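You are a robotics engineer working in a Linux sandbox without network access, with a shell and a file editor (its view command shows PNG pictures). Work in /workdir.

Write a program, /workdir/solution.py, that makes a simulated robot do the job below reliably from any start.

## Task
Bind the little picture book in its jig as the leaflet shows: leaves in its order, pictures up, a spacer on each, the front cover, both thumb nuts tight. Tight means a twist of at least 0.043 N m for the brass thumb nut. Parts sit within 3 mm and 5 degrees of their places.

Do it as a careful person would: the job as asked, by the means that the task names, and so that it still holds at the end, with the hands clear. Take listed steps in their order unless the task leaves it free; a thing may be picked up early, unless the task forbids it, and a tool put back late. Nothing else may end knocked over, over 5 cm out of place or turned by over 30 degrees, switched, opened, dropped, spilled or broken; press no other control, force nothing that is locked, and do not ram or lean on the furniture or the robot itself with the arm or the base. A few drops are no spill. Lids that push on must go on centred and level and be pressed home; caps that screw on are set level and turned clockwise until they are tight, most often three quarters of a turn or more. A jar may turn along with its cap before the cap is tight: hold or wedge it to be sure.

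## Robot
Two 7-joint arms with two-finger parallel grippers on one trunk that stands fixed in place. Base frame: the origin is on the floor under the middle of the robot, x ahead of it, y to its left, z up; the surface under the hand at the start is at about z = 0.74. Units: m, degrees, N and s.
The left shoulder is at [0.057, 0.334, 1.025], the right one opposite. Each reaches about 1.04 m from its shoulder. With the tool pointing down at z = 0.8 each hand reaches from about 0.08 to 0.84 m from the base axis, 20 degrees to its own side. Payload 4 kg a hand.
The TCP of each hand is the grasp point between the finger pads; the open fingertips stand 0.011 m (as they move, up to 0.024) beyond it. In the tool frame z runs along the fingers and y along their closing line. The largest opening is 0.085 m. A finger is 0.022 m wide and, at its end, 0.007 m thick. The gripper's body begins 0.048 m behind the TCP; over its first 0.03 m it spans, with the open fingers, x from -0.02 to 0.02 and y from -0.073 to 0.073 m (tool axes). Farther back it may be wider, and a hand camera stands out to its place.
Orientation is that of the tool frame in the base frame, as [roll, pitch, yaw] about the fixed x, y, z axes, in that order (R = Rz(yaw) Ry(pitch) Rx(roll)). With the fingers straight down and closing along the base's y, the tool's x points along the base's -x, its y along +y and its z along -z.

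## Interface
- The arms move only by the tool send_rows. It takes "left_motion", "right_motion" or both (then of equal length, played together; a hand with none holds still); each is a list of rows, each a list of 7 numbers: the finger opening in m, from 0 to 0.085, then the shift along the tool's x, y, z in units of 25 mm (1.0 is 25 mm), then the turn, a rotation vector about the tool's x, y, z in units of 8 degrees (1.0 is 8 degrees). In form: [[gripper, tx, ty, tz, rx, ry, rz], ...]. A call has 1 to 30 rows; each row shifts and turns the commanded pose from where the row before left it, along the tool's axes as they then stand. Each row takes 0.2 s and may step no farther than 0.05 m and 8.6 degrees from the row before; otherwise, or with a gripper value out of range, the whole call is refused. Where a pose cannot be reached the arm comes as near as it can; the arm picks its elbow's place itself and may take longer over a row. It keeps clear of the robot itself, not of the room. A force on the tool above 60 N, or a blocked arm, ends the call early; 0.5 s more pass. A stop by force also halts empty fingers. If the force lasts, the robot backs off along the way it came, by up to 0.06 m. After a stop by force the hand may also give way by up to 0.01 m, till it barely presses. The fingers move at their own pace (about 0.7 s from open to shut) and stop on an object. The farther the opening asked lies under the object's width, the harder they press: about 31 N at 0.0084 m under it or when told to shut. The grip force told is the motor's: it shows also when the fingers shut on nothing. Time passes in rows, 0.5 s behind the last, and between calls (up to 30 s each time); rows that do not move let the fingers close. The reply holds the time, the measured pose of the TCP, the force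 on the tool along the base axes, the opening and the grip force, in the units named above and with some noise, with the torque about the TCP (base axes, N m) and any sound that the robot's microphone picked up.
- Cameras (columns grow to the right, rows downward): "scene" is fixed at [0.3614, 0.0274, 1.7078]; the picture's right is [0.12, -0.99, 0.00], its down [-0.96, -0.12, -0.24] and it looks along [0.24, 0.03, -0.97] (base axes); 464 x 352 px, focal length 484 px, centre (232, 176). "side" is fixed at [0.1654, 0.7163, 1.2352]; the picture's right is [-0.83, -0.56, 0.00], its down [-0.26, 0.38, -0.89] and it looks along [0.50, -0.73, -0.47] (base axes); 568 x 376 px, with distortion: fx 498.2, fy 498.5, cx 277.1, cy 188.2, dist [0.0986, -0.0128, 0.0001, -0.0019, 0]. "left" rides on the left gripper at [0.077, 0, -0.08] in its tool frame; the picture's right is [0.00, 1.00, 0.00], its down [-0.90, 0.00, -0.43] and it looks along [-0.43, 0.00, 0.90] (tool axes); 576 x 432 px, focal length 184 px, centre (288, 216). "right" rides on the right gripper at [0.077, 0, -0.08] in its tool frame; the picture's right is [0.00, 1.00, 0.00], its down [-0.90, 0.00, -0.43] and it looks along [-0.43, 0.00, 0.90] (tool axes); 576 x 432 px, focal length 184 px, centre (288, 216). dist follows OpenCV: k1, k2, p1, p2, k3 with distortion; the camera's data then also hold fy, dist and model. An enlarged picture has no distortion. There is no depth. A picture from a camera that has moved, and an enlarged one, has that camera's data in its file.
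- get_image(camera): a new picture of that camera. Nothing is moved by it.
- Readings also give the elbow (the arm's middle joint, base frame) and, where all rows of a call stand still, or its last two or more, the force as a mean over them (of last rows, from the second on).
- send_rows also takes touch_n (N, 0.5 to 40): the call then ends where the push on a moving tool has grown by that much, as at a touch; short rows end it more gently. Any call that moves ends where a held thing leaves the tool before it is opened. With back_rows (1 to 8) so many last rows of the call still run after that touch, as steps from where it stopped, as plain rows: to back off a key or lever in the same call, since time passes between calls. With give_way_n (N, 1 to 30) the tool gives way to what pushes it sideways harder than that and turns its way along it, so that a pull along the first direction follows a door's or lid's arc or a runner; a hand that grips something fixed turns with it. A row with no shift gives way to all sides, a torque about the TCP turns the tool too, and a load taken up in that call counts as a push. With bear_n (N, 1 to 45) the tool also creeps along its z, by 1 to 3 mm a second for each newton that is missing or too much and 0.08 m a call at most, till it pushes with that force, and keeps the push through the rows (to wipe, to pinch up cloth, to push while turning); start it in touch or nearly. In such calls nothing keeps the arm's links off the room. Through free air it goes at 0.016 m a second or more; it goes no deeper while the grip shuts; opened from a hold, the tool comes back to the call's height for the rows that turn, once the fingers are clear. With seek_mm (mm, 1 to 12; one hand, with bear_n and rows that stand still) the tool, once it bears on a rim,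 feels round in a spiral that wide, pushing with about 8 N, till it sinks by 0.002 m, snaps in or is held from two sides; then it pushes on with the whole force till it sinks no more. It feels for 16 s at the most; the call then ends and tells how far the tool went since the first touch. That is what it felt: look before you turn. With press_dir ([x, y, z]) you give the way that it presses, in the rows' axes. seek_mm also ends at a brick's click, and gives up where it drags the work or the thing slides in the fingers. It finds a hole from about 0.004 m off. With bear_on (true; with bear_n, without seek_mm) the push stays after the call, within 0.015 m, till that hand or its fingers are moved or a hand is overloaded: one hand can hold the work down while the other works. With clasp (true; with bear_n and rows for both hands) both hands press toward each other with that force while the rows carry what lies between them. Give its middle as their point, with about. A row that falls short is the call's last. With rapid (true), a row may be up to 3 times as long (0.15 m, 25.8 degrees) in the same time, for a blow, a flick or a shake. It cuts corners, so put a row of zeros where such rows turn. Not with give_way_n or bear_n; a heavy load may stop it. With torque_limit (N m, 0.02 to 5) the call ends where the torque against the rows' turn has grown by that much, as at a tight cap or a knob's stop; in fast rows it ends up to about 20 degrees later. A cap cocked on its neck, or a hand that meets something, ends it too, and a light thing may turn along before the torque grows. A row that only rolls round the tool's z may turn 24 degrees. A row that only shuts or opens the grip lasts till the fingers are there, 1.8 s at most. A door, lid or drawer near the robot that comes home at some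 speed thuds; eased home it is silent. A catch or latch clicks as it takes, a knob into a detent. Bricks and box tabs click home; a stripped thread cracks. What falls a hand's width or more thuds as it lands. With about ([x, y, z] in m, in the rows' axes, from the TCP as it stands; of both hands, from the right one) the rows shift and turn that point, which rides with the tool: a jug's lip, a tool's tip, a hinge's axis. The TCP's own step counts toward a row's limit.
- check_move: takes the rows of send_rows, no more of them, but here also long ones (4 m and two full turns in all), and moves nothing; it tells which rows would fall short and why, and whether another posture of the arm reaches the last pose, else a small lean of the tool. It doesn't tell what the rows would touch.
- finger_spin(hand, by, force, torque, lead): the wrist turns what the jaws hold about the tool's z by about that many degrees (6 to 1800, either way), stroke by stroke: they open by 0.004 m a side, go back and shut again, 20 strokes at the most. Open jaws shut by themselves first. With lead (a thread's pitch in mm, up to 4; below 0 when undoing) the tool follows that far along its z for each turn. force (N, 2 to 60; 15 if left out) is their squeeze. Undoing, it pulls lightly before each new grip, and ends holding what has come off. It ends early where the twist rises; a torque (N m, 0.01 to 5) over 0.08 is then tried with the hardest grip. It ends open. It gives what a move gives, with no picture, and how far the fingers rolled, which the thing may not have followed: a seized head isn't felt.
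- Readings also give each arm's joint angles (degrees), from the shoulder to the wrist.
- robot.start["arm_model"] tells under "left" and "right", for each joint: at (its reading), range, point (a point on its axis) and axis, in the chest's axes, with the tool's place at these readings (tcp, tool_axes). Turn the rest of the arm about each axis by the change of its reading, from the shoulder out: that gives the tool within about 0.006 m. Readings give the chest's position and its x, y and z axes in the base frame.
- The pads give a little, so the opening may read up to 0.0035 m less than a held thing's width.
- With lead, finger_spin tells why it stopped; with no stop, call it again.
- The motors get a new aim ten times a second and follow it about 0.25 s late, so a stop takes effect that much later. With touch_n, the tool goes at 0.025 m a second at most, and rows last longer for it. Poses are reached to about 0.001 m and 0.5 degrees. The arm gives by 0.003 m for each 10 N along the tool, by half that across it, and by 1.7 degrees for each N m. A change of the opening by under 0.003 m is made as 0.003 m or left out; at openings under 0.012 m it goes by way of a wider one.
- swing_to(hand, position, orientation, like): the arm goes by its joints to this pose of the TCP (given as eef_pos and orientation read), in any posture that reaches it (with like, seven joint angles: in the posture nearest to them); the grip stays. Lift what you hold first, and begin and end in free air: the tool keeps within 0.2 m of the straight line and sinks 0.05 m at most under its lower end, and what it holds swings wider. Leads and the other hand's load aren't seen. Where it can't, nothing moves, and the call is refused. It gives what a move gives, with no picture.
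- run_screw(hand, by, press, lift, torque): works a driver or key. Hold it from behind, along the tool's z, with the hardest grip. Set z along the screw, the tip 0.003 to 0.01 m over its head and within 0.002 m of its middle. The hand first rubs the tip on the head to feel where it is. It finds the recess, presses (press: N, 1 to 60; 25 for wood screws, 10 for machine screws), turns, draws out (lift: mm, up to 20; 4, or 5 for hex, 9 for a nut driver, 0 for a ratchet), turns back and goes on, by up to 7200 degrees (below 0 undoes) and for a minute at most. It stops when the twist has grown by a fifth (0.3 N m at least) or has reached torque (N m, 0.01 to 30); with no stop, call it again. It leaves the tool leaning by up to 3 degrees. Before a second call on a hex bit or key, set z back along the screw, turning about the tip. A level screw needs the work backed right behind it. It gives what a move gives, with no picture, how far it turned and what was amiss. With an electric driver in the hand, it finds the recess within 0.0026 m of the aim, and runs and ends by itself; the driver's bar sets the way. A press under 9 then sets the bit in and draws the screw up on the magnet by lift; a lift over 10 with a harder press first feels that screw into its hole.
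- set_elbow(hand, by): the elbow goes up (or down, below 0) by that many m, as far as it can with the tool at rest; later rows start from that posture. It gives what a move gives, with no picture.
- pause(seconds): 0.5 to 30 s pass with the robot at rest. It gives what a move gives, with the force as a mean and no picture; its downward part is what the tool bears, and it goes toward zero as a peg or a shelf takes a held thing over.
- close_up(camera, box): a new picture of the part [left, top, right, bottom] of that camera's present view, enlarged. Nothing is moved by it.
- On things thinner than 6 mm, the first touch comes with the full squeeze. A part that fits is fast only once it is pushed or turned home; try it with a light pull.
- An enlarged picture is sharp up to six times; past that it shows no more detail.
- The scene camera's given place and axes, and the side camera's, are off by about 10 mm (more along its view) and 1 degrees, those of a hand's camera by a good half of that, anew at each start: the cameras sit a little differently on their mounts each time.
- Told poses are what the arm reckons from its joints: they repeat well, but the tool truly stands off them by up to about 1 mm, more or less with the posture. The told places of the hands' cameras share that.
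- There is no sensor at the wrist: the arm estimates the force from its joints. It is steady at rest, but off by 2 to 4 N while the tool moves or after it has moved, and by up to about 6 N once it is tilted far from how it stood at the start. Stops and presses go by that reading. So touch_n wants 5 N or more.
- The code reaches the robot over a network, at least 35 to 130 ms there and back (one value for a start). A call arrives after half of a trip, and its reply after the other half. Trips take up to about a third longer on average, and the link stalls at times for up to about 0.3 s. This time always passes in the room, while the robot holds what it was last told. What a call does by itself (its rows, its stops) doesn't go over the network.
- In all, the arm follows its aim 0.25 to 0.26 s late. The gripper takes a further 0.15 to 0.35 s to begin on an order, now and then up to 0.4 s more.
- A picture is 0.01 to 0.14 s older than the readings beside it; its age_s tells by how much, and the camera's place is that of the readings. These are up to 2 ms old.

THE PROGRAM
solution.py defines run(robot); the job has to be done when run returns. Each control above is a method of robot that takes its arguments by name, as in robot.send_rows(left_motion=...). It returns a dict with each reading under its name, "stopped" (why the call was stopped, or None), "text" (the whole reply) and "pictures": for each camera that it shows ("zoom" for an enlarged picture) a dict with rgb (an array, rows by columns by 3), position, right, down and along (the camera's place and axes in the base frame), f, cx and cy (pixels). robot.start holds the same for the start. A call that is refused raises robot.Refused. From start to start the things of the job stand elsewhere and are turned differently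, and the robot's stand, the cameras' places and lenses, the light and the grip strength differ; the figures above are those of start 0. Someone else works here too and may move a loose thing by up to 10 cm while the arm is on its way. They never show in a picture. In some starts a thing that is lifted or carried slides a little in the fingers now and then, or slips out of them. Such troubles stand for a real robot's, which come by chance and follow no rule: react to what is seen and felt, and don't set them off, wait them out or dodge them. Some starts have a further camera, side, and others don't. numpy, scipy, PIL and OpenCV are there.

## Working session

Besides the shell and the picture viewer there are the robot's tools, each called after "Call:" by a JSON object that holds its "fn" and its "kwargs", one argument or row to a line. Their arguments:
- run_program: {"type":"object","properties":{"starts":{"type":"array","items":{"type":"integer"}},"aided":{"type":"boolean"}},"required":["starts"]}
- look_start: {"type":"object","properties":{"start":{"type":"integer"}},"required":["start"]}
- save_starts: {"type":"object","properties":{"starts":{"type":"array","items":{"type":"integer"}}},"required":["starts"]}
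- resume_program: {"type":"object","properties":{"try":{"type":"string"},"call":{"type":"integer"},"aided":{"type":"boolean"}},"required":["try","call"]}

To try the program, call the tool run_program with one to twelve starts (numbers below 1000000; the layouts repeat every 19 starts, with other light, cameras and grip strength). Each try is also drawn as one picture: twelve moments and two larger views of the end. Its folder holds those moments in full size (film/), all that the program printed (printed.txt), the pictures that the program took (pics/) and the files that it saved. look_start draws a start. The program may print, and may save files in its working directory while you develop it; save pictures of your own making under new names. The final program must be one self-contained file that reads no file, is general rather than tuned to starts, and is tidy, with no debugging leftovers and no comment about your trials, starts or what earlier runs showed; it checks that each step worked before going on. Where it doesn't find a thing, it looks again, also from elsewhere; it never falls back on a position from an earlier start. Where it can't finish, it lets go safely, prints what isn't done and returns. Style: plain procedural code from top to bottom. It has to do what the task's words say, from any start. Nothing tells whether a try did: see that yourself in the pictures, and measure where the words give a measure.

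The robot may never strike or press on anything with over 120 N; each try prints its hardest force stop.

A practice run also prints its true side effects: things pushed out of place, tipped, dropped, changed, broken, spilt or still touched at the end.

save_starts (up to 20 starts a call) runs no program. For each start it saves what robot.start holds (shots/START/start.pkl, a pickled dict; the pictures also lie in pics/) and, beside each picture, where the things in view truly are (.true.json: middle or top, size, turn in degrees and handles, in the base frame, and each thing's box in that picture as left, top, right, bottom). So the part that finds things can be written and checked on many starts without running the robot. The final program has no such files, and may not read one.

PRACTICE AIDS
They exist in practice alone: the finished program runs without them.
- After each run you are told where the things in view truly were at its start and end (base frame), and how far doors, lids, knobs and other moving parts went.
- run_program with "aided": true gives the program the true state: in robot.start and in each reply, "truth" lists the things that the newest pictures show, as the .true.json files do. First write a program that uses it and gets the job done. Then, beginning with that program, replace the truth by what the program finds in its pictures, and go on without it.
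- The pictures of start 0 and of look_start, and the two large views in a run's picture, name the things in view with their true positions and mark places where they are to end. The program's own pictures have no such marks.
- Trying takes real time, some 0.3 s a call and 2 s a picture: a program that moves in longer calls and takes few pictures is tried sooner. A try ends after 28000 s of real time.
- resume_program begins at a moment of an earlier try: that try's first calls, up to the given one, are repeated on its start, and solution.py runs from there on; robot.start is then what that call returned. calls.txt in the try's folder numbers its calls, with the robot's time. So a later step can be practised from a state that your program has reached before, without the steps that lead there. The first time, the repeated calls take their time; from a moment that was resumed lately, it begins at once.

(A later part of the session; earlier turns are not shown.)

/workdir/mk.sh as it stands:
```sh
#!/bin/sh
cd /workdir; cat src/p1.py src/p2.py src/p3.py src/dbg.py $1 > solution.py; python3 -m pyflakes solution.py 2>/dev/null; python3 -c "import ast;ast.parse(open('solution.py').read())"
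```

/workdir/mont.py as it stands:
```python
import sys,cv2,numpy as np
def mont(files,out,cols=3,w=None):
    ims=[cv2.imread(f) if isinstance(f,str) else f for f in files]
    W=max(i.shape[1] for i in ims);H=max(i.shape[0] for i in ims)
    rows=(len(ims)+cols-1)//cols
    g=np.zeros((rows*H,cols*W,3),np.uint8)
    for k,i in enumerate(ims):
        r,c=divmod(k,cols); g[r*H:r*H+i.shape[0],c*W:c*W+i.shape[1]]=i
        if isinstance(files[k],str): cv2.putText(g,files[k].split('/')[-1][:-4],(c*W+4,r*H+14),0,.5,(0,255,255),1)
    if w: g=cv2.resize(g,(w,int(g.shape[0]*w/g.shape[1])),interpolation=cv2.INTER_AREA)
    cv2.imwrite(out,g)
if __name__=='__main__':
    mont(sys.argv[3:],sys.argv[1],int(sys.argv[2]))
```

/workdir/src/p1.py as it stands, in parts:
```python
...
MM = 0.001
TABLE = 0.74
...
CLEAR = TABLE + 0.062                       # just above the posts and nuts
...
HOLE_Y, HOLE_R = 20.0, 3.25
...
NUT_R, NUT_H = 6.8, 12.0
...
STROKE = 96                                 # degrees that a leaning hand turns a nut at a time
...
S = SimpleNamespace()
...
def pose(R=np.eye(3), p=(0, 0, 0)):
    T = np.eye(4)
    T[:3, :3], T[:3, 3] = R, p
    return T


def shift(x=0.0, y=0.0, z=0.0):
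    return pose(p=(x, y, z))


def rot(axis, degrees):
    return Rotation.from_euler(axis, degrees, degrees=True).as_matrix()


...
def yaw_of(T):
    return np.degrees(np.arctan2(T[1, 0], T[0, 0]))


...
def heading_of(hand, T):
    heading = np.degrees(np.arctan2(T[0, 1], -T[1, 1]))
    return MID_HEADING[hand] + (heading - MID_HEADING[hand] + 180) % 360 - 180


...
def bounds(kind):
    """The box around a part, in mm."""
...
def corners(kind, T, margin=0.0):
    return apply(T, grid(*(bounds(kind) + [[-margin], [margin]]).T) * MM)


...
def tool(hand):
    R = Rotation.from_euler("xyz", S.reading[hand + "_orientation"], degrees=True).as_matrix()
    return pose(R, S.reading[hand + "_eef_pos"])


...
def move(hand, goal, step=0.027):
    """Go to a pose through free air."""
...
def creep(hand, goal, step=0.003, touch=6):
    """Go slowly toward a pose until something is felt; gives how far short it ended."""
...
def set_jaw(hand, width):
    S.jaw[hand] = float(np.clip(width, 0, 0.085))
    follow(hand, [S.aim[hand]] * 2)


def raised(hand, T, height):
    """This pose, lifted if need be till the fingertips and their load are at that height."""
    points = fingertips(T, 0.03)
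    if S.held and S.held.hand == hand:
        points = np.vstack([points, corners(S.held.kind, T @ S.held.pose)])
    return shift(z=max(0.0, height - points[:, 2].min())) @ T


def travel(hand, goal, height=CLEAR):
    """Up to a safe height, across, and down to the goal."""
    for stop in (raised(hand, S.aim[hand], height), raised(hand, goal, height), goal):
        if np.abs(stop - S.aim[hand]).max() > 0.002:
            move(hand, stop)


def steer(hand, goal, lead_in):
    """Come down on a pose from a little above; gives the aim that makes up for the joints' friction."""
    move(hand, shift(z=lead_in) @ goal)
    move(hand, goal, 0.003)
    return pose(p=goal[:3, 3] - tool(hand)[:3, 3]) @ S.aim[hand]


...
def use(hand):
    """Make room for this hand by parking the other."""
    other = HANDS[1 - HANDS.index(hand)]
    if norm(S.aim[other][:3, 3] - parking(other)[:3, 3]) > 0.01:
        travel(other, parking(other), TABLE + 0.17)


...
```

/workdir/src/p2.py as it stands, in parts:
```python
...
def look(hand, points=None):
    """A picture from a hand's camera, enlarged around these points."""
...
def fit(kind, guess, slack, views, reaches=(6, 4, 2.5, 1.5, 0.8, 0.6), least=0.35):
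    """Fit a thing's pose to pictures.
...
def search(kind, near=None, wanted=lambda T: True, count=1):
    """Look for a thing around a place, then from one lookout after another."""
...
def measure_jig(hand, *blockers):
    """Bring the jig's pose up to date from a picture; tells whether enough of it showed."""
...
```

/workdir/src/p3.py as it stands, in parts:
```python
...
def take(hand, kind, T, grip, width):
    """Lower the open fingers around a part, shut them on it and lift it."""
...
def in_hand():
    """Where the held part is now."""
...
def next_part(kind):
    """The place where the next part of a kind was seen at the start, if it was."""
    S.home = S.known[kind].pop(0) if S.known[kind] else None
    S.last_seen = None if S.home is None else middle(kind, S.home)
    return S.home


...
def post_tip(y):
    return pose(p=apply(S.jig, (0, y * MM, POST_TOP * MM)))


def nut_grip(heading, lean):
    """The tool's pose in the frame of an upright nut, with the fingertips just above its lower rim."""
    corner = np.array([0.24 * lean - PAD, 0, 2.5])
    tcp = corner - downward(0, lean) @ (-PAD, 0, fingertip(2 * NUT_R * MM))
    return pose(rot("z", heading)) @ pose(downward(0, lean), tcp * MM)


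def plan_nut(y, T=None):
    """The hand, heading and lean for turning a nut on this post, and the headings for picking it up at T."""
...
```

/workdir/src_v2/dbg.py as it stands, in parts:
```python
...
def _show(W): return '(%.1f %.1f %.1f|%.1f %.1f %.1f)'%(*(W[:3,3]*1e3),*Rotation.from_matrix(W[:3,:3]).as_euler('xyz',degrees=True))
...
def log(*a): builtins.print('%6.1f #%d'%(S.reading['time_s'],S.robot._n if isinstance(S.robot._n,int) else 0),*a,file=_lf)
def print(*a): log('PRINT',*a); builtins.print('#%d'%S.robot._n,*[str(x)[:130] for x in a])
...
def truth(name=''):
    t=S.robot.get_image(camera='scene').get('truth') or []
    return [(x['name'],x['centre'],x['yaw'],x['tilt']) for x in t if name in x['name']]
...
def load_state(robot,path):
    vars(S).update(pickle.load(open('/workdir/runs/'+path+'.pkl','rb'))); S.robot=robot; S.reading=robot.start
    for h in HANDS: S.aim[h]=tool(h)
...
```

```bash
cd /workdir && cut -c1-300 runs/026_start20/log.txt
```

```text
   0.0 #1 left [24.9, 29.5, 42.2, 80.6, -19.8, 77.5, -162.2]
   2.8 #2   mv l 17 (442.4 372.0 1009.6|-179.8 0.1 -107.6) err [ 82.4 -28.   -0.4] F [1.1, -0.9, 0.8] w 0.0851 0.0  
   2.8 #2 time_s: 2.8
left_eef_pos: [0.4424, 0.372, 1.0096]
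left_orientation: [-179.8, 0.1, -107.6]
left_ft_force: [1.1, -0.9, 0.8]
left_torque: [0.0, 0.04, 0.02]
left_grip_width: 0.0851
left_gripper_force: 0.0
left_joint angles: [38.5, 67.8, 125.7, 100.7, -58.2, 117.4, -175.1]
left_elbow: [0.376, 0.098, 1.179]
left hand out of reach, approached as far as the arm can: row 10 (row 10: joint 6, 7 at its end (1 is at the shoulder); short by 0.005 m and 4.0 degrees)
right_eef_pos: [0.4475, -0.1058, 1.101]
right_orientation: [179.9, 0.1, 179.9]
right_ft_force: [0.2, -0.7, -0.9]
right_torque: [0.14, -0.04, -0.04]
right_grip_width: 0.0851
right_gripper_force: 0.0
right_joint angles: [9.4, 21.4, -31.7, 73.2, 11.1, 88.3, 140.3]
right_elbow: [0.2091, -0.3121, 1.4179]
left joints allow a turn about the tool's z of: [360.0, 0.0]
chest position: [0.0, 0.0001, 1.0248]
chest axes: [[1.0, 0.0, 0.0], [0.0, 1.0, 0.0], [0.0, 0.0, 1.0]]
   2.8 #2 right [9.4, 21.4, -31.7, 73.2, 11.1, 88.3, 140.3]
   6.8 #3   mv r 17 (359.8 -400.3 1010.0|180.0 -0.1 50.0) err [-0.2 -0.3  0. ] F [-0.3, 0.6, 0.2] w 0.0851 0.1  
   6.8 #3 time_s: 6.8
left_eef_pos: [0.4422, 0.3723, 1.0098]
left_orientation: [-179.8, 0.0, -107.6]
left_ft_force: [0.8, -0.6, 0.5]
left_torque: [-0.03, 0.07, -0.02]
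left_grip_width: 0.0851
left_gripper_force: 0.1
left_joint angles: [38.5, 67.7, 125.6, 100.6, -58.1, 117.4, -175.1]
left_elbow: [0.3762, 0.0989, 1.1802]
right_eef_pos: [0.3598, -0.4003, 1.01]
right_orientation: [-180.0, -0.1, 50.0]
right_ft_force: [-0.3, 0.6, 0.2]
right_torque: [0.04, -0.02, -0.16]
right_grip_width: 0.0851
right_gripper_force: 0.1
right_joint angles: [-15.8, 2.8, -2.4, 110.8, 0.0, 66.4, 63.5]
right_elbow: [0.078, -0.341, 1.4453]
right joints allow a turn about the tool's z of: [240.0, -110.0]
chest position: [0.0, 0.0001, 1.0248]
chest axes: [[1.0, 0.0, 0.0], [0.0, 1.0, 0.0], [0.0, 0.0, 1.0]]
```

```bash
cd /workdir && cat > stats.py <<'E'
import re,glob,sys,collections,numpy as np
runs=sys.argv[1:] 
num=r'(-?[\d.]+)'
for r in runs:
    L=open(r+'/log.txt').read().splitlines()
    q=collections.defaultdict(list); tcp=None; off=None; jz=None; out=[]; prev=''; gaps=[]
    for l in L:
        m=re.search(r'fit\d+ (\w+) (\w+) q ([\d.]+) n \d+ \(%s %s %s\|'%(num,num,num),l)
        if m:
            f,k,qq=m[1],m[2],float(m[3]); k='leaf' if k in('blue','pink','green','yellow') else k
            if f not in('spot','<listcomp>','calibrate'): q[f,k].append(qq)
            if f=='in_hand' and k=='nut': off=tcp-float(m[6])
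            if f=='measure_jig': jz=float(m[6])
            prev=k
        m=re.search(r'mv \w \d+ \(%s %s %s\|.*err \[(.*?)\] F \[(.*?)\]'%(num,num,num),l)
        if m:
            tcp=float(m[3])
            if 'touch_n' in l and prev=='posts': out.append('dz %.1f errz %s F %s %s'%(tcp-off-jz-29.3,m[4].split()[-1],m[5],'stop' if 'stopped' in l else '')); prev=''
        if 'NUT gap' in l: gaps.append(l.split()[-1])
        if 'PLAN nut' in l: gaps.append('|'+l.split('PLAN nut')[1].split(', [')[0])
        if 'SPIN' in l: gaps.append('s'+l.split()[3])
    print(r); print('  ',' '.join('%s/%s %.2f'%(f,k,min(v)) for (f,k),v in q.items())); print('  ',out); print('  ',' '.join(gaps))
E
python3 stats.py runs/021_start3 runs/022_start10 runs/022_start15 runs/024_start{21,23,24,29,34}
```

```text
runs/021_start3
   pick_flat/leaf 1.00 in_hand/leaf 0.97 measure_jig/jig 0.68 in_stack/leaf 0.96 pick_flat/spacer 0.97 in_hand/spacer 0.95 in_stack/spacer 0.99 in_stack/cover 0.00 examine/cover 0.95 pick_flat/cover 0.94 in_hand/cover 0.99 start_nut/nut 1.00 in_hand/nut 0.87 start_nut/posts 1.00 nut_on_post/nut 0.67
   ['dz -0.6 errz 3.95 F -1.1, -2.1, 5.9 ', 'dz -1.7 errz 3.33 F -1.7, -3.8, 6.1 ']
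   | ('right', 50, 0 5.84 s720.0 3.84 s720.0 2.68 s611.0 1.09 s2.0 | ('right', 50, 0 5.62 s720.0 3.77 s720.0 2.33 s611.0 1.02 s1.0
runs/022_start10
   pick_flat/leaf 0.97 in_hand/leaf 0.93 measure_jig/jig 0.00 in_stack/leaf 0.98 pick_flat/spacer 0.94 in_hand/spacer 0.97 in_stack/spacer 0.36 examine/spacer 0.67 examine/leaf 0.97 pick_flat/cover 0.91 in_hand/cover 0.94 in_stack/cover 0.98 start_nut/nut 0.99 in_hand/nut 0.79 start_nut/posts 0.97 nut_on_post/nut 0.00 examine/nut 0.92
   ['dz -1.0 errz 4.2 F 0.1, -0.5, 5.1 ', 'dz -1.3 errz 4.26 F -0.6, -1.2, 4.1 ']
   | ('right', 30, 15 5.85 5.58 3.81 2.57 s12.0 1.80 s12.0 1.74 s12.0 1.15 s1.0 0.80 s1.0 | ('right', 50, 0 None | ('right', 50, 0 5.23 s720.0 3.97 s720.0 2.76 s611.0 1.48 s3.0
runs/022_start15
   pick_flat/leaf 0.99 in_hand/leaf 0.92 measure_jig/jig 0.64 in_stack/leaf 0.00 examine/leaf 0.95 pick_flat/spacer 0.98 in_hand/spacer 0.94 in_stack/spacer 0.94 pick_flat/cover 0.94 in_hand/cover 0.94 in_stack/cover 0.98 start_nut/nut 0.90 in_hand/nut 0.58 start_nut/posts 0.73 nut_on_post/nut 0.60
   ['dz -2.5 errz 3.44 F 0.2, -2.8, 7.3 ', 'dz -2.0 errz 3.84 F -0.7, -2.2, 6.7 ']
   | ('right', 20, 27 6.91 4.91 3.98 3.62 1.45 s2.0 1.23 s2.0 | ('right', 30, 18 5.42 4.17 3.52 2.21 s12.0 1.22 s12.0 1.49 s12.0 0.69 s1.0 1.32 s2.0
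runs/024_start21
   measure_jig/jig 0.98 pick_flat/leaf 1.00 in_hand/leaf 0.96 in_stack/leaf 0.99 pick_flat/spacer 1.00 in_hand/spacer 0.96 in_stack/spacer 0.99 pick_flat/cover 0.95 in_hand/cover 0.96 in_stack/cover 0.89 start_nut/nut 0.97 in_hand/nut 0.87 start_nut/posts 0.27 nut_on_post/nut 0.00 examine/nut 0.79
   ['dz 0.6 errz 6.39 F 0.1, 0.4, 1.1 stop', 'dz -2.1 errz 3.84 F -0.9, 0.5, 5.8 ', 'dz -1.6 errz 3.46 F 0.2, 0.7, 0.6 stop']
   | ('right', 30, 9 5.11 4.37 3.12 1.66 1.12 1.03 | ('left', -50, 0 None | ('left', -50, 0 4.76 s720.0 3.30 s720.0 1.37 s601.0 -0.04 s2.0
runs/024_start23
   measure_jig/jig 0.96 pick_flat/leaf 0.99 in_hand/leaf 0.98 in_stack/leaf 0.95 pick_flat/spacer 0.90 in_hand/spacer 0.95 in_stack/spacer 1.00 pick_flat/cover 0.97 in_hand/cover 0.99 in_stack/cover 0.96 start_nut/nut 1.00 in_hand/nut 0.87 start_nut/posts 0.97 nut_on_post/nut 0.72
   ['dz -1.6 errz 3.85 F 0.3, -0.5, 1.4 stop', 'dz -1.5 errz 3.39 F -0.1, 0.3, 2.2 stop']
   | ('right', 50, 0 6.07 s720.0 4.09 s720.0 2.50 s617.0 1.10 s2.0 | ('right', 50, 0 5.51 s720.0 3.34 s720.0 2.46 s616.0 1.35 s2.0
runs/024_start24
   measure_jig/jig 0.84 pick_flat/leaf 0.99 in_hand/leaf 0.96 in_stack/leaf 0.97 pick_flat/spacer 0.98 in_hand/spacer 0.98 in_stack/spacer 0.88 pick_flat/cover 0.98 in_hand/cover 0.98 in_stack/cover 0.97 start_nut/nut 1.00 in_hand/nut 0.91 start_nut/posts 1.00 nut_on_post/nut 0.65
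   ['dz -1.2 errz 3.69 F -1.7, 0.4, 6.5 ', 'dz -1.9 errz 3.36 F -1.7, 0.7, 6.4 ']
   | ('right', 50, 0 6.01 s720.0 4.26 s720.0 2.83 s611.0 1.59 s2.0 | ('right', 50, 0 5.77 s720.0 4.03 s720.0 2.90 s635.0 0.96 s2.0
runs/024_start29
   measure_jig/jig 0.84 pick_flat/leaf 0.98 in_hand/leaf 0.91 in_stack/leaf 0.99 pick_flat/spacer 0.99 in_hand/spacer 1.00 in_stack/spacer 0.99 pick_flat/cover 0.96 in_hand/cover 0.98 in_stack/cover 0.96 start_nut/nut 0.99 in_hand/nut 0.83 start_nut/posts 0.95 nut_on_post/nut 0.00 examine/nut 0.89
   ['dz -1.7 errz 4.11 F 0.6, 1.6, 2.2 ', 'dz -1.2 errz 5. F 1.1, 0.6, 1.0 stop']
   | ('right', 30, 15 5.37 3.97 2.60 1.50 1.02 0.68 | ('right', 50, 0 None | ('right', 50, 0 5.58 s720.0 3.69 s720.0 2.28 s635.0 0.76 s2.0
runs/024_start34
   measure_jig/jig 0.00 pick_flat/leaf 0.98 in_hand/leaf 0.91 in_stack/leaf 0.97 pick_flat/spacer 0.98 in_hand/spacer 0.96 in_stack/spacer 0.98 examine/leaf 0.97 pick_flat/cover 0.96 in_hand/cover 0.93 in_stack/cover 0.94 start_nut/nut 0.65 in_hand/nut 0.48 start_nut/posts 0.00 nut_on_post/nut 0.00 examine/nut 0.49
   ['dz -1.5 errz 3.13 F -2.9, -1.2, 6.0 ', 'dz -0.1 errz 5.35 F -2.5, 2.0, 5.6 ', 'dz 3.8 errz 12.42 F -1.0, -0.2, -0.3 stop', 'dz 4.5 errz 12.1 F -0.4, -0.5, 0.2 stop', 'dz 3.9 errz 11.9 F -1.0, -0.1, 1.0 stop', 'dz 3.8 errz 12.18 F -0.6, -0.4, 1.4 stop', 'dz 4.1 errz 11.98 F -1.6, 0.4, 1.6 stop', 'dz 3.6 errz 11.76 F -1.6, -0.8, 0.3 stop']
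   | ('right', 20, 27 6.16 5.48 3.39 3.37 2.01 2.21 | ('right', 30, 18 | ('right', 30, 18 None | ('right', 30, 18 None | ('right', 30, 18 None | ('right', 30, 18 None | ('right', 30, 18 | ('right', 30, 18 None | ('right', 30, 18 None | ('right', 30, 18 None
```

```bash
cd /workdir && awk '/STEP -20/,/NUT gap/' runs/024_start21/log.txt | cut -c1-250; grep -n "start_nut posts\|in_hand nut\|start_nut nut" runs/024_start34/log.txt | head -8 | cut -c1-200
```

```text
 327.8 #318 STEP -20.0 []
 327.8 #318 PLAN nut ('right', 30, 9, [45, 0, 90, -45, 135, -90])
 330.9 #319   mv r 11 (648.4 -273.2 828.1|-179.9 -9.1 45.0) err [-0.34  0.23  1.03] F [0.3, 0.8, -1.1] w 0.0259 0.1  
 331.7 #320   mv r 1 (648.2 -273.3 804.5|-179.9 -9.0 44.9) err [-0.54  0.13  1.15] F [0.8, 0.6, -0.2] w 0.0259 0.0  
 331.7 #321 fit135 start_nut nut q 0.97 n 70 (648.4 -270.8 740.0|0.0 -0.0 -0.0) d (-1.6 1.4 0.0|0.0 -0.0 -0.0)
 332.5 #322   mv r 1 (647.1 -271.6 790.6|180.0 -9.0 44.9) err [-0.01  0.42  0.23] F [1.0, 0.5, 0.5] w 0.0259 0.0  
 333.7 #323   mv r 3 (646.4 -272.2 782.6|-179.9 -9.0 44.9) err [-0.71 -0.18  0.23] F [1.2, 0.1, 1.0] w 0.0259 0.1  
 335.2 #324   mv r 5 (647.1 -271.7 767.7|-179.9 -9.0 44.9) err [-0.64  0.17 -0.47] F [1.2, -0.2, 0.4] w 0.0259 0.0 {'touch_n': 6} 
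 336.8 #325   mv r 2 (647.4 -271.6 768.8|-179.9 -9.0 44.9) err [-0.28  0.25  0.68] F [0.9, 1.1, 0.9] w 0.0131 19.5  
 337.9 #326   mv r 3 (647.0 -272.2 788.4|-179.9 -8.9 44.9) err [-0.65 -0.37  0.21] F [0.1, 0.9, -0.3] w 0.0131 18.9  
 337.9 #327 fit136 in_hand nut q 0.91 n 23 (647.9 -270.7 759.7|0.1 0.1 -0.1) d (0.1 0.4 0.0|0.0 -0.0 -0.0)
 338.9 #328   mv r 2 (647.0 -271.8 831.3|-179.9 -8.9 44.9) err [-0.59  0.06  0.51] F [0.7, 0.5, 0.0] w 0.0131 19.5  
 342.0 #329   mv r 12 (676.7 23.5 833.3|-179.9 -8.9 78.0) err [-0.16 -0.41 -0.2 ] F [-0.2, -0.1, -0.4] w 0.0131 19.8  
 342.0 #330 fit137 in_hand nut q 0.91 n 23 (676.5 25.3 804.6|0.0 0.1 33.1) d (-0.0 0.1 0.0|0.0 -0.0 -0.0) jig: (-12.0 -17.0 43.2|0.0 0.1 -57.1)
 342.0 #331 fit138 measure_jig jig q 1.00 n 107 (659.5 37.2 761.5|0.0 0.0 90.1) d (-0.0 -0.1 0.1|0.0 0.0 -0.1)
 342.0 #332 fit139 start_nut posts q 0.27 n 10 (659.4 37.6 761.5|-0.0 0.0 90.1) d (0.4 0.1 -0.0|-0.0 0.0 0.0) jig: (0.4 0.1 -0.0|-0.0 0.0 0.0)
 343.0 #333   mv r 1 (679.6 35.2 829.3|-179.9 -8.8 78.0) err [ 0.13 -0.35 -0.31] F [0.0, 1.0, 0.0] w 0.0131 18.9  
 344.2 #334   mv r 3 (679.6 35.1 821.5|-179.9 -8.8 78.0) err [ 0.13 -0.45 -0.11] F [-0.8, 1.0, 0.2] w 0.0131 18.7  
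 346.4 #335   mv r 8 (679.8 35.6 820.1|-179.9 -8.8 78.0) err [ 0.45 -0.36  6.39] F [0.1, 0.4, 1.1] w 0.0131 19.6 {'touch_n': 6} stopped in row 8 (right hand): the force on the tool changed by as much as was asked; the 
 347.1 #336   mv r 1 (679.5 35.8 830.6|-179.9 -8.9 78.0) err [-0.3   0.2  -0.21] F [-0.4, 0.0, -0.4] w 0.0131 19.6  
 348.0 #337   mv r 1 (677.1 24.2 833.9|-179.8 -9.2 77.9) err [0.13 0.38 0.29] F [-0.3, -1.3, -0.5] w 0.0131 19.2  
 348.0 #338 fit140 in_hand nut q 0.87 n 22 (677.3 25.8 805.1|0.4 -0.1 33.0) d (-0.0 -0.0 0.0|0.0 -0.0 0.0) jig: (-11.4 -17.7 43.6|0.4 -0.1 -57.1)
 348.0 #339 fit141 measure_jig jig q 1.00 n 106 (659.7 37.2 761.7|0.0 0.0 90.1) d (-0.0 -0.2 0.1|0.0 0.0 0.0)
 348.0 #340 fit142 start_nut posts q 1.00 n 37 (659.3 38.1 761.7|-0.0 0.0 90.1) d (0.9 0.5 -0.0|-0.0 0.0 0.0) jig: (0.9 0.5 -0.0|-0.0 0.0 0.0)
 349.0 #341   mv r 1 (678.8 36.0 829.3|-179.8 -9.1 77.9) err [-0.62 -0.   -0.43] F [0.3, -0.2, -1.0] w 0.0131 19.0  
 350.1 #342   mv r 3 (679.0 36.0 821.6|-179.8 -9.2 77.9) err [-0.42 -0.   -0.13] F [0.3, 0.7, 0.7] w 0.0131 19.4  
 352.3 #343   mv r 8 (680.1 36.3 817.7|-179.8 -9.3 77.9) err [0.3  0.3  3.84] F [-0.9, 0.5, 5.8] w 0.0131 20.0 {'touch_n': 6} 
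 353.0 #344   mv r 1 (680.0 36.3 817.7|-179.8 -9.2 77.9) err [-0.1  0.   0. ] F [0.3, 1.3, 2.8] w 0.0131 19.3  
 356.8 #345   mv r 16 (679.0 38.4 818.3|-179.7 -9.6 -18.0) err [0.72 0.18 1.1 ] F [0.4, -2.2, 2.4] w 0.0131 19.8  
 358.1 #346   mv r 2 (678.4 39.6 817.5|-179.7 -9.5 -18.0) err [0.04 1.36 0.19] F [2.1, 0.6, -0.4] w 0.0239 0.0  
 358.9 #347   mv r 1 (678.4 39.5 817.7|-179.7 -9.6 -18.0) err [0.04 1.13 0.37] F [1.9, 0.5, -0.2] w 0.0239 0.0  
 362.7 #349   mv r 16 (680.4 36.4 817.0|-179.9 -9.5 78.0) err [ 0.58  0.05 -0.37] F [1.4, 0.7, 0.0] w 0.0239 0.1  
 362.7 #350 fit143 nut_on_post nut q 0.76 n 109 (680.1 38.8 788.8|-0.0 0.0 0.0) d (0.0 0.7 -0.2|-0.0 0.0 0.0) jig: (1.5 -20.3 27.1|-0.0 0.0 -90.1)
 362.7 #350 NUT gap 5.11
442: 413.8 #380 fit164 start_nut nut q 0.90 n 65 (637.5 -241.3 740.0|0.0 0.0 0.0) d (-0.2 0.9 0.0|-0.0 -0.0 0.0)
448: 420.4 #386 fit165 in_hand nut q 0.83 n 21 (637.4 -241.8 760.6|0.0 0.1 0.0) d (0.1 -0.3 0.0|0.0 -0.0 -0.0)
451: 424.4 #389 fit166 in_hand nut q 0.91 n 23 (774.7 -23.0 802.7|-0.1 0.1 68.2) d (0.1 -0.0 0.0|0.0 -0.0 -0.0) jig: (-9.7 -14.9 42.0|-0.1 0.1 -21.8)
453: 424.4 #391 fit168 start_nut posts q 0.92 n 34 (759.6 -12.0 761.0|-0.0 0.0 90.0) d (0.1 0.4 0.0|-0.0 0.0 0.0) jig: (0.1 0.4 0.0|-0.0 0.0 0.0)
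631: 782.8 #566 fit175 start_nut nut q 0.93 n 67 (591.6 -129.6 740.0|0.0 0.0 0.0) d (-0.1 0.8 0.0|0.0 -0.0 0.0)
638: 790.1 #573 fit176 in_hand nut q 0.92 n 24 (591.0 -129.9 760.2|-0.1 0.1 -0.0) d (0.4 -0.0 0.0|0.0 -0.0 -0.0)
641: 793.6 #576 fit177 in_hand nut q 0.81 n 21 (738.0 -24.7 805.3|-0.2 0.0 32.8) d (-0.1 0.1 0.0|0.0 -0.0 -0.0) jig: (-12.6 22.0 44.3|-0.2 0.0 -57.2)
643: 793.6 #578 fit179 start_nut posts q 1.00 n 37 (760.2 -12.7 760.9|-0.0 0.0 89.7) d (0.2 0.1 -0.0|-0.0 0.0 -0.0) jig: (0.2 0.1 -0.0|-0.0 0.0 -0.0)
```

```bash
cd /workdir && cat > src/e12.py <<'E'

def seek(hand,mm=3):
    down=(-tool(hand)[2,:3]).tolist()
    S.reading=S.robot.send_rows(**{hand+'_motion':[[S.jaw[hand],0,0,0,0,0,0]]},bear_n=8,seek_mm=mm,press_dir=down)
    S.aim[hand]=tool(hand)
    log('SEEK',_show(tool(hand)),S.reading['stopped'],[ (k,v) for k,v in S.reading.items() if not k.startswith(('left_','right_','chest')) and k not in('pictures','text','truth')],S.reading[hand+'_ft_force'])
    log([l for l in S.reading['text'].splitlines() if not l.startswith(('left_','right_','chest'))])
    log('TRUTH',truth('nut'),truth('cover'),truth('jig'))
def trial(y,off):
    T=next_part('nut')
    if T is None: T=pose(p=(.480,-.074,.74))
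    T[2,3]=TABLE
    hand, heading, lean, picks = plan_nut(y, T)
    grip = nut_grip(picks[0], lean)
    use(hand)
    S.jaw[hand] = 0.026
    travel(hand, shift(z=0.035) @ T @ grip)
    result = fit("nut", T, (10, 10, 0.3, 0.1, 0.1, 0.1), [look(hand, corners("nut", T, 14))], (8, 6, 4, 2.5, 1.5, 0.8))
    take(hand, "nut", result.pose, grip, 2 * NUT_R * MM)
    in_hand()
    first = heading + STROKE / 2
    turn = pose(rot("z", first - heading_of(hand, S.aim[hand]) + yaw_of(S.aim[hand] @ S.held.pose)))
    travel(hand, pose(p=rot("z", first) @ (-0.012, 0, 0.014)) @ post_tip(y) @ turn @ inv(S.held.pose))
    nut = in_hand(); measure_jig(hand,(nut,*bounds('nut')))
    tip=shift(*off)@post_tip(y)
    aim = steer(hand, shift(z=0.002) @ tip @ turn @ inv(S.held.pose), 0.008)
    creep(hand, shift(z=-0.008) @ aim, 0.001)
    log('DZ',((tool(hand)@S.held.pose)[2,3]-tip[2,3])/MM)
    log('TRUTH',truth('nut'),truth('cover'),truth('jig'))
    for k in range(2):
        seek(hand)
        log('DZ',((tool(hand)@S.held.pose)[2,3]-tip[2,3])/MM)
    set_jaw(hand,.024); S.held=None
    move(hand, raised(hand, S.aim[hand], CLEAR + 0.01), 0.01)
    log('TRUTH',truth('nut'),truth('cover'),truth('jig'))
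def run(robot):
    load_state(robot,'024_start21/s9')
    trial(-HOLE_Y,(.0012,-.0012))
    trial(HOLE_Y,(-.002,.001))
E
./mk.sh src/e12.py
```

```text
(no output)
```

Call:
{"fn": "resume_program", "kwargs": {
  "try": "runs/024_start21",
  "call": 317,
  "aided": true
}}

```text
start 21: the program ran to its end; ended at 438 s after 67 calls; force stops 0; side effects: none; picture: runs/027_start21/film.png
truly, at the start (base frame, m): blue picture leaf middle [0.648, 0.127, 0.756], turned 18.0 degrees; card spacer middle [0.539, 0.058, 0.755], turned -90.0 degrees; pink picture leaf middle [0.655, -0.213, 0.756], turned 4.0 degrees; card spacer middle [0.539, 0.014, 0.755], turned -90.0 degrees; green picture leaf middle [0.599, 0.28, 0.756], turned 18.0 degrees; card spacer middle [0.539, -0.03, 0.755], turned -90.0 degrees; yellow picture leaf middle [0.623, 0.204, 0.756], turned 18.0 degrees; card spacer middle [0.538, -0.074, 0.755], turned -90.0 degrees; front cover middle [0.65, -0.133, 0.756], turned 4.0 degrees; brass thumb nut middle [0.48, -0.074, 0.746], turned -90.0 degrees; brass thumb nut middle [0.649, -0.271, 0.746], turned 79.0 degrees; short leaf rest middle [0.653, -0.173, 0.747], turned -86.0 degrees; blue pen barrel middle [0.518, -0.423, 0.794], turned -90.0 degrees; spacer rest middle [0.539, -0.008, 0.747], turned -90.0 degrees; red pen barrel middle [0.56, -0.423, 0.794], turned -90.0 degrees; purple pen barrel middle [0.602, -0.423, 0.794], turned -90.0 degrees
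truly, at the end (base frame, m): blue picture leaf middle [0.668, -0.021, 0.766], turned -81.0 degrees; card spacer middle [0.659, 0.025, 0.779], turned -81.0 degrees; pink picture leaf middle [0.667, -0.021, 0.771], turned -81.0 degrees; card spacer middle [0.659, 0.025, 0.77], turned -81.0 degrees; green picture leaf middle [0.667, -0.021, 0.775], turned -81.0 degrees; card spacer middle [0.66, 0.026, 0.765], turned -83.0 degrees; yellow picture leaf middle [0.666, -0.021, 0.78], turned -81.0 degrees; card spacer middle [0.659, 0.025, 0.774], turned -81.0 degrees; front cover middle [0.666, -0.021, 0.784], turned -81.0 degrees; brass thumb nut middle [0.64, 0.054, 0.767], turned -36.0 degrees; brass thumb nut middle [0.68, 0.029, 0.795], turned 114.0 degrees; back cover middle [0.666, -0.021, 0.777], turned -83.0 degrees; binding jig middle [0.66, -0.01, 0.751], turned -90.0 degrees; spacer rest middle [0.539, -0.008, 0.747], turned -90.0 degrees; long leaf rest middle [0.623, 0.204, 0.747], turned -72.0 degrees; binding leaflet middle [0.829, -0.01, 0.873], turned -90.0 degrees
```

```bash
cd /workdir && cut -c1-420 runs/027_start21/log.txt
```

```text
 327.9 #1 PLAN nut ('right', 30, 9, [45, 0, 90, -45, 135, -90])
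 330.9 #2   mv r 11 (648.2 -274.1 828.5|180.0 -9.1 44.6) err [-0.54 -0.67  1.43] F [1.3, 1.0, -0.8] w 0.0259 0.0  
 331.7 #3   mv r 1 (648.5 -273.0 804.6|179.9 -8.9 44.7) err [-0.24  0.43  1.25] F [0.8, 0.6, 0.4] w 0.0259 0.1  
 331.7 #4 fit001 trial nut q 0.97 n 70 (648.5 -270.8 740.0|0.0 -0.0 -0.0) d (-1.5 1.4 0.0|0.0 -0.0 -0.0)
 332.5 #5   mv r 1 (646.3 -272.6 791.2|179.9 -8.9 44.8) err [-0.91 -0.53  0.83] F [1.0, 0.9, 0.3] w 0.0259 0.0  
 333.6 #6   mv r 3 (646.7 -272.4 783.0|179.9 -8.9 44.7) err [-0.51 -0.33  0.63] F [0.3, -0.2, 0.5] w 0.0259 0.1  
 335.2 #7   mv r 5 (647.2 -272.2 768.3|179.9 -8.9 44.7) err [-0.47 -0.43  0.49] F [0.5, -0.3, 1.1] w 0.0259 0.1 {'touch_n': 6} 
 336.8 #8   mv r 2 (647.1 -272.0 768.3|179.9 -8.9 45.2) err [-0.52 -0.18  0.44] F [0.1, 1.6, 0.8] w 0.0137 19.6  
 337.9 #9   mv r 3 (647.1 -272.1 788.8|179.9 -8.9 45.2) err [-0.47 -0.26  0.9 ] F [1.3, 1.0, -0.5] w 0.0137 19.4  
 337.9 #10 fit002 in_hand nut q 0.95 n 24 (648.1 -270.5 760.6|0.2 0.1 -0.0) d (-0.0 0.2 0.0|0.0 -0.0 -0.0)
 338.9 #11   mv r 2 (646.4 -271.6 830.7|180.0 -8.9 45.2) err [-1.12  0.26  0.41] F [1.1, 0.7, 0.2] w 0.0137 19.0  
 341.7 #12   mv r 11 (676.3 23.5 831.7|179.7 -8.7 78.2) err [-0.42 -0.11 -1.3 ] F [0.4, 1.0, -1.6] w 0.0137 19.0  
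 341.7 #13 fit003 in_hand nut q 0.95 n 24 (676.3 25.4 802.8|-0.1 0.0 32.9) d (-0.1 0.1 0.0|-0.0 -0.0 -0.0) jig: (-11.8 -16.7 41.4|-0.1 0.0 -57.3)
 341.7 #14 fit004 measure_jig jig q 0.99 n 105 (659.5 37.3 761.7|0.0 0.0 90.1) d (0.1 -0.1 0.3|0.0 0.0 -0.1)
 342.6 #15   mv r 1 (680.3 34.7 828.5|180.0 -8.7 78.0) err [-0.3   0.57 -0.81] F [0.9, 0.6, -0.3] w 0.0137 19.4  
 343.7 #16   mv r 3 (680.3 34.2 820.8|-179.9 -8.7 78.0) err [-0.3   0.07 -0.51] F [0.3, 0.4, -0.4] w 0.0137 19.2  
 346.1 #17   mv r 8 (680.7 34.2 819.6|180.0 -8.7 78.0) err [-0.17  0.14  5.84] F [0.4, 0.7, 1.1] w 0.0137 19.3 {'touch_n': 6} stopped in row 8 (right hand): the force on the tool changed by as much as was asked; the 
 346.1 #17 DZ 0.2882435700038988
 346.1 #20 TRUTH [('brass thumb nut', [0.48, -0.074, 0.746], -90.0, 0), ('brass thumb nut', [0.681, 0.035, 0.797], 112.0, 0)] [('front cover', [0.66, -0.01, 0.782], -90.0, 0), ('back cover', [0.66, -0.01, 0.775], -90.0, 0)] [('binding jig', [0.66, -0.01, 0.751], -90.0, 0)]
 363.5 #21 SEEK (679.4 38.1 814.7|179.6 -9.0 77.4) None [('stopped', None), ('time_s', 363.5), ("right joints allow a turn about the tool's z of", [230.0, -140.0]), ('the right tool went since the first touch', [-0.0017, 0.0034, -0.0047])] [0.6, 3.6, 7.7]
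 363.5 #21 ['time_s: 363.5', "right joints allow a turn about the tool's z of: [230.0, -140.0]", 'the right tool went since the first touch: [-0.0017, 0.0034, -0.0047]']
 363.5 #24 TRUTH [('brass thumb nut', [0.48, -0.074, 0.746], -90.0, 0), ('brass thumb nut', [0.68, 0.038, 0.795], 113.0, 2)] [('front cover', [0.665, -0.011, 0.784], -84.0, 2), ('back cover', [0.664, -0.012, 0.777], -85.0, 2)] [('binding jig', [0.66, -0.01, 0.751], -90.0, 0)]
 363.5 #24 DZ -4.602981592904287
 380.4 #25 SEEK (679.1 38.9 813.6|178.9 -8.4 78.0) None [('stopped', None), ('time_s', 380.4), ("right joints allow a turn about the tool's z of", [230.0, -140.0]), ('the right tool went since the first touch', [-0.0002, 0.0009, -0.0011])] [2.7, -5.5, 9.3]
 380.4 #25 ['time_s: 380.4', "right joints allow a turn about the tool's z of: [230.0, -140.0]", 'the right tool went since the first touch: [-0.0002, 0.0009, -0.0011]']
 380.4 #28 TRUTH [('brass thumb nut', [0.48, -0.074, 0.746], -90.0, 0), ('brass thumb nut', [0.68, 0.038, 0.795], 113.0, 3)] [('front cover', [0.667, -0.012, 0.784], -82.0, 3), ('back cover', [0.666, -0.013, 0.777], -83.0, 3)] [('binding jig', [0.66, -0.01, 0.751], -90.0, 0)]
 380.4 #28 DZ -5.722579710313758
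 382.3 #29   mv r 2 (679.2 38.7 813.6|179.0 -8.5 78.0) err [ 0.1 -0.2  0. ] F [-0.4, -0.4, -0.3] w 0.0236 0.1  
 383.6 #30   mv r 3 (672.7 44.3 829.0|-179.9 -8.4 77.8) err [-6.41  5.42 -8.27] F [0.2, 1.2, -0.4] w 0.0239 0.0  
 384.5 #31   mv r 2 (679.4 38.7 837.3|179.2 -8.4 77.9) err [ 0.29 -0.18  0.03] F [1.5, 0.6, -0.7] w 0.0239 0.0  
 384.5 #34 TRUTH [('brass thumb nut', [0.48, -0.074, 0.746], -90.0, 0), ('brass thumb nut', [0.678, 0.037, 0.798], 113.0, 4)] [('front cover', [0.665, -0.012, 0.785], -82.0, 4), ('back cover', [0.665, -0.013, 0.778], -83.0, 4)] [('binding jig', [0.66, -0.01, 0.751], -90.0, 0)]
 384.5 #34 PLAN nut ('left', -50, 0, [-45, -90, 0, -135, 45, 90])
 386.1 #35   mv r 4 (678.9 38.9 934.1|178.9 -8.6 78.0) err [-0.24  0.04 -1.16] F [-0.1, 0.1, -0.5] w 0.0239 0.0  
 391.0 #36   mv r 21 (358.6 -399.3 1009.3|179.9 -0.1 49.8) err [-1.4  0.7 -0.7] F [0.7, 1.5, 0.1] w 0.0239 0.1  
 395.6 #37   mv l 20 (480.1 -74.0 825.7|179.8 0.3 -44.9) err [0.1  0.   0.06] F [-0.1, -0.7, 0.5] w 0.0265 0.1  
 396.4 #38   mv l 1 (479.8 -74.0 801.8|179.8 0.3 -44.9) err [-0.2   0.   -0.13] F [0.1, -0.5, 0.3] w 0.0265 0.1  
 396.4 #39 fit005 trial nut q 1.00 n 72 (480.0 -73.3 740.0|-0.0 0.0 0.0) d (-0.0 0.7 0.0|-0.0 0.0 0.0)
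 397.2 #40   mv l 1 (480.0 -73.2 789.7|179.8 0.3 -44.9) err [0.01 0.09 0.75] F [0.6, -0.1, 0.8] w 0.0265 0.2  
 398.4 #41   mv l 3 (480.5 -73.3 780.6|179.8 0.3 -44.9) err [ 0.51 -0.01 -0.35] F [-0.1, 0.5, 0.3] w 0.0265 0.1  
 399.9 #42   mv l 5 (479.6 -73.0 767.3|-179.8 0.1 -44.9) err [0.08 0.29 0.04] F [-0.3, 0.1, 0.4] w 0.0265 0.1 {'touch_n': 6} 
 401.8 #43   mv l 2 (479.6 -73.0 767.4|-179.8 0.1 -44.9) err [0.07 0.26 0.14] F [-0.3, 0.1, 0.3] w 0.0137 21.3  
 402.9 #44   mv l 3 (479.5 -73.3 788.0|-179.8 0.1 -44.9) err [-0.04 -0.07  0.72] F [0.1, -0.1, -0.7] w 0.0137 20.8  
 402.9 #45 fit006 in_hand nut q 0.95 n 24 (480.2 -73.6 760.6|0.1 -0.0 -0.0) d (0.4 -0.2 -0.0|-0.0 -0.0 -0.0)
 404.0 #46   mv l 2 (479.2 -73.0 830.1|-179.8 0.1 -44.9) err [-0.33  0.24  0.69] F [0.6, -0.8, -1.4] w 0.0137 21.0  
 405.9 #47   mv l 7 (626.2 37.1 831.9|179.7 0.2 -2.2) err [-0.44 -0.45 -0.51] F [-0.6, -0.6, 1.5] w 0.0137 21.4  
 405.9 #48 fit007 in_hand nut q 0.91 n 23 (626.9 37.8 804.5|-0.0 0.2 42.6) d (-0.0 -0.0 -0.0|0.0 0.0 0.0)
 405.9 #49 fit008 measure_jig jig q 0.94 n 126 (660.0 38.0 761.6|-0.0 -0.0 90.5) d (0.6 -0.5 -0.1|-0.0 -0.0 0.4)
 406.8 #50   mv l 1 (637.1 39.4 828.0|180.0 0.0 -1.9) err [ 0.    0.76 -0.29] F [0.1, -0.2, 0.0] w 0.0137 21.0  
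 407.9 #51   mv l 3 (637.4 39.4 820.4|180.0 0.0 -1.9) err [0.3  0.76 0.11] F [-0.1, -1.0, 1.3] w 0.0137 20.7  
 409.9 #52   mv l 9 (637.8 38.3 819.3|180.0 0.1 -1.9) err [0.97 0.34 7.1 ] F [0.1, -0.5, 2.1] w 0.0137 21.1 {'touch_n': 6} stopped in row 7 (left hand): the force on the tool changed by as much as was asked; the c
 409.9 #52 DZ 1.0058811292111836
 409.9 #55 TRUTH [('brass thumb nut', [0.638, 0.038, 0.798], -47.0, 0), ('brass thumb nut', [0.678, 0.037, 0.798], 113.0, 4)] [('front cover', [0.665, -0.012, 0.785], -83.0, 4), ('back cover', [0.665, -0.013, 0.778], -83.0, 4)] [('binding jig', [0.66, -0.01, 0.751], -90.0, 0)]
 422.7 #56 SEEK (637.6 43.2 810.1|179.7 -0.3 -1.8) stopped in row 1 (left hand): it sank and bears again, or is held from two sides; the commanded pose is now the measured one [('stopped', 'stopped in row 1 (left hand): it sank and bears again, or is held from two sides; the commanded pose is now the measured one'), ('time_s', 422.7), ("left joints allow a turn about the tool's z of", [230.0, -170.0]), ('the left too
 422.7 #56 ['time_s: 422.7', "left joints allow a turn about the tool's z of: [230.0, -170.0]", 'the left tool went since the first touch: [-0.0001, 0.0049, -0.0093]', 'stopped in row 1 (left hand): it sank and bears again, or is held from two sides; the commanded pose is now the measured one']
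 422.7 #59 TRUTH [('brass thumb nut', [0.639, 0.043, 0.789], -39.0, 5), ('brass thumb nut', [0.68, 0.032, 0.795], 113.0, 2)] [('front cover', [0.666, -0.017, 0.785], -83.0, 4), ('back cover', [0.666, -0.017, 0.777], -83.0, 2)] [('binding jig', [0.66, -0.01, 0.751], -90.0, 0)]
 422.7 #59 DZ -8.187355721416045
 435.1 #60 SEEK (637.2 54.3 800.6|179.0 -0.9 -1.7) stopped in row 1 (left hand): it sank and bears again, or is held from two sides; the commanded pose is now the measured one [('stopped', 'stopped in row 1 (left hand): it sank and bears again, or is held from two sides; the commanded pose is now the measured one'), ('time_s', 435.1), ("left joints allow a turn about the tool's z of", [230.0, -170.0]), ('the left too
 435.1 #60 ['time_s: 435.1', "left joints allow a turn about the tool's z of: [230.0, -170.0]", 'the left tool went since the first touch: [-0.0006, 0.011, -0.009]', 'stopped in row 1 (left hand): it sank and bears again, or is held from two sides; the commanded pose is now the measured one']
 435.1 #63 TRUTH [('brass thumb nut', [0.639, 0.054, 0.78], -39.0, 7), ('brass thumb nut', [0.68, 0.03, 0.795], 113.0, 2)] [('front cover', [0.665, -0.019, 0.784], -83.0, 3), ('back cover', [0.666, -0.02, 0.777], -83.0, 2)] [('binding jig', [0.66, -0.01, 0.751], -90.0, 0)]
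 435.1 #63 DZ -17.671943465647377
 436.6 #64   mv l 2 (637.2 54.6 800.9|179.0 -0.9 -1.7) err [0.  0.3 0.3] F [-0.1, 1.1, 1.7] w 0.0236 0.1  
 437.9 #65   mv l 4 (637.1 53.9 836.5|178.9 -0.9 -1.7) err [-0.1  -0.43  0.43] F [-0.3, -0.6, -0.6] w 0.0239 0.2  
 437.9 #68 TRUTH [('brass thumb nut', [0.64, 0.054, 0.767], -36.0, 0), ('brass thumb nut', [0.68, 0.029, 0.795], 114.0, 2)] [('front cover', [0.666, -0.021, 0.784], -81.0, 2), ('back cover', [0.666, -0.021, 0.777], -83.0, 2)] [('binding jig', [0.66, -0.01, 0.751], -90.0, 0)]
```

```bash
cd /workdir && python3 mont.py v/a.png 2 runs/024_start21/fits/139.jpg runs/024_start21/fits/142.jpg runs/024_start21/fits/138.jpg runs/024_start34/fits/179.jpg; grep -h "start_nut posts" runs/02[1-4]*/log.txt | cut -c1-200
```

```text
 504.4 #470 fit198 start_nut posts q 0.86 n 32 (710.0 -12.8 762.2|0.0 -0.0 90.1) d (-0.2 -0.1 0.0|0.0 -0.0 -0.0) jig: (-0.2 -0.1 0.0|0.0 -0.0 -0.0)
 358.6 #339 fit148 start_nut posts q 1.00 n 39 (759.2 -12.7 761.7|-0.0 0.0 90.1) d (0.2 0.6 0.0|-0.0 0.0 0.0) jig: (0.2 0.6 0.0|-0.0 0.0 0.0)
 361.3 #350 fit158 start_nut posts q 1.00 n 36 (660.3 -13.2 761.2|-0.0 -0.0 89.8) d (-0.0 0.1 0.0|-0.0 -0.0 -0.0) jig: (-0.0 0.1 0.0|-0.0 -0.0 -0.0)
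 602.7 #407 fit167 start_nut posts q 1.00 n 36 (660.8 -13.3 761.3|0.0 -0.0 89.7) d (-0.2 -0.1 0.0|0.0 -0.0 0.0) jig: (-0.2 -0.1 0.0|0.0 -0.0 0.0)
 421.8 #421 fit176 start_nut posts q 0.97 n 36 (709.1 -12.6 761.5|-0.0 0.0 89.9) d (0.1 0.5 0.0|-0.0 0.0 0.0) jig: (0.1 0.5 0.0|-0.0 0.0 0.0)
 820.8 #643 fit214 start_nut posts q 1.00 n 37 (709.5 -13.4 761.6|0.0 -0.0 90.2) d (-0.4 -0.4 0.0|0.0 -0.0 0.0) jig: (-0.4 -0.4 0.0|0.0 -0.0 0.0)
 410.2 #378 fit159 start_nut posts q 1.00 n 38 (759.6 -12.8 761.7|-0.0 -0.0 90.1) d (-0.3 0.6 0.0|-0.0 -0.0 -0.0) jig: (-0.3 0.6 0.0|-0.0 -0.0 -0.0)
 720.5 #533 fit170 start_nut posts q 0.73 n 27 (759.2 -12.5 761.8|-0.0 -0.0 90.3) d (-0.1 0.4 0.0|-0.0 -0.0 0.0) jig: (-0.1 0.4 0.0|-0.0 -0.0 0.0)
 342.0 #332 fit139 start_nut posts q 0.27 n 10 (659.4 37.6 761.5|-0.0 0.0 90.1) d (0.4 0.1 -0.0|-0.0 0.0 0.0) jig: (0.4 0.1 -0.0|-0.0 0.0 0.0)
 348.0 #340 fit142 start_nut posts q 1.00 n 37 (659.3 38.1 761.7|-0.0 0.0 90.1) d (0.9 0.5 -0.0|-0.0 0.0 0.0) jig: (0.9 0.5 -0.0|-0.0 0.0 0.0)
 754.4 #562 fit178 start_nut posts q 1.00 n 37 (658.1 38.4 761.5|-0.0 0.0 91.0) d (0.7 0.6 0.0|-0.0 0.0 -0.0) jig: (0.7 0.6 0.0|-0.0 0.0 -0.0)
 328.4 #329 fit137 start_nut posts q 0.97 n 35 (659.9 -62.8 761.2|0.0 0.0 90.0) d (0.1 0.0 -0.0|0.0 0.0 0.0) jig: (0.1 0.0 -0.0|0.0 0.0 0.0)
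 568.6 #385 fit146 start_nut posts q 1.00 n 36 (660.1 -63.2 761.4|0.0 0.0 90.0) d (0.1 -0.5 0.0|0.0 0.0 -0.0) jig: (0.1 -0.5 0.0|0.0 0.0 -0.0)
 347.8 #337 fit149 start_nut posts q 1.00 n 36 (610.0 37.5 761.4|-0.0 -0.0 89.8) d (-0.0 0.1 0.0|-0.0 -0.0 -0.0) jig: (-0.0 0.1 0.0|-0.0 -0.0 -0.0)
 593.6 #394 fit158 start_nut posts q 1.00 n 36 (610.2 37.4 761.7|0.0 -0.0 89.8) d (-0.0 -0.2 0.0|0.0 -0.0 0.0) jig: (-0.0 -0.2 0.0|0.0 -0.0 0.0)
 386.8 #338 fit146 start_nut posts q 0.95 n 35 (709.8 -12.5 761.3|-0.0 -0.0 90.0) d (-0.2 -0.0 0.0|-0.0 -0.0 -0.0) jig: (-0.2 -0.0 0.0|-0.0 -0.0 -0.0)
 785.2 #554 fit182 start_nut posts q 0.97 n 35 (710.1 -13.1 761.1|0.0 -0.0 89.5) d (-0.2 0.0 0.0|0.0 -0.0 0.0) jig: (-0.2 0.0 0.0|0.0 -0.0 0.0)
 424.4 #391 fit168 start_nut posts q 0.92 n 34 (759.6 -12.0 761.0|-0.0 0.0 90.0) d (0.1 0.4 0.0|-0.0 0.0 0.0) jig: (0.1 0.4 0.0|-0.0 0.0 0.0)
 793.6 #578 fit179 start_nut posts q 1.00 n 37 (760.2 -12.7 760.9|-0.0 0.0 89.7) d (0.2 0.1 -0.0|-0.0 0.0 -0.0) jig: (0.2 0.1 -0.0|-0.0 0.0 -0.0)
 925.7 #704 fit221 start_nut posts q 0.00 n 14 (758.4 -20.0 760.9|0.0 0.0 91.6) d (0.0 0.0 0.0|0.0 0.0 0.0) jig: (0.0 0.0 0.0|0.0 0.0 0.0)
 932.9 #712 fit224 start_nut posts q 0.32 n 12 (758.4 -19.9 761.1|0.0 -0.0 91.6) d (-0.1 -0.2 0.0|0.0 -0.0 0.0) jig: (-0.1 -0.2 0.0|0.0 -0.0 0.0)
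 940.2 #720 fit227 start_nut posts q 0.22 n 8 (758.3 -20.1 761.1|-0.0 -0.0 91.6) d (-0.1 0.0 0.0|-0.0 -0.0 0.0) jig: (-0.1 0.0 0.0|-0.0 -0.0 0.0)
 946.5 #728 fit230 start_nut posts q 0.30 n 11 (758.3 -20.2 761.0|-0.0 -0.0 91.6) d (-0.0 0.1 0.0|-0.0 -0.0 0.0) jig: (-0.0 0.1 0.0|-0.0 -0.0 0.0)
 953.1 #736 fit233 start_nut posts q 0.43 n 16 (758.7 -20.2 760.9|0.0 -0.0 91.6) d (-0.1 -0.4 0.0|0.0 -0.0 0.0) jig: (-0.1 -0.4 0.0|0.0 -0.0 0.0)
 962.0 #745 fit236 start_nut posts q 0.00 n 14 (758.2 -20.1 761.0|0.0 0.0 91.6) d (-0.0 0.0 0.0|0.0 0.0 0.0) jig: (-0.0 0.0 0.0|0.0 0.0 0.0)
```

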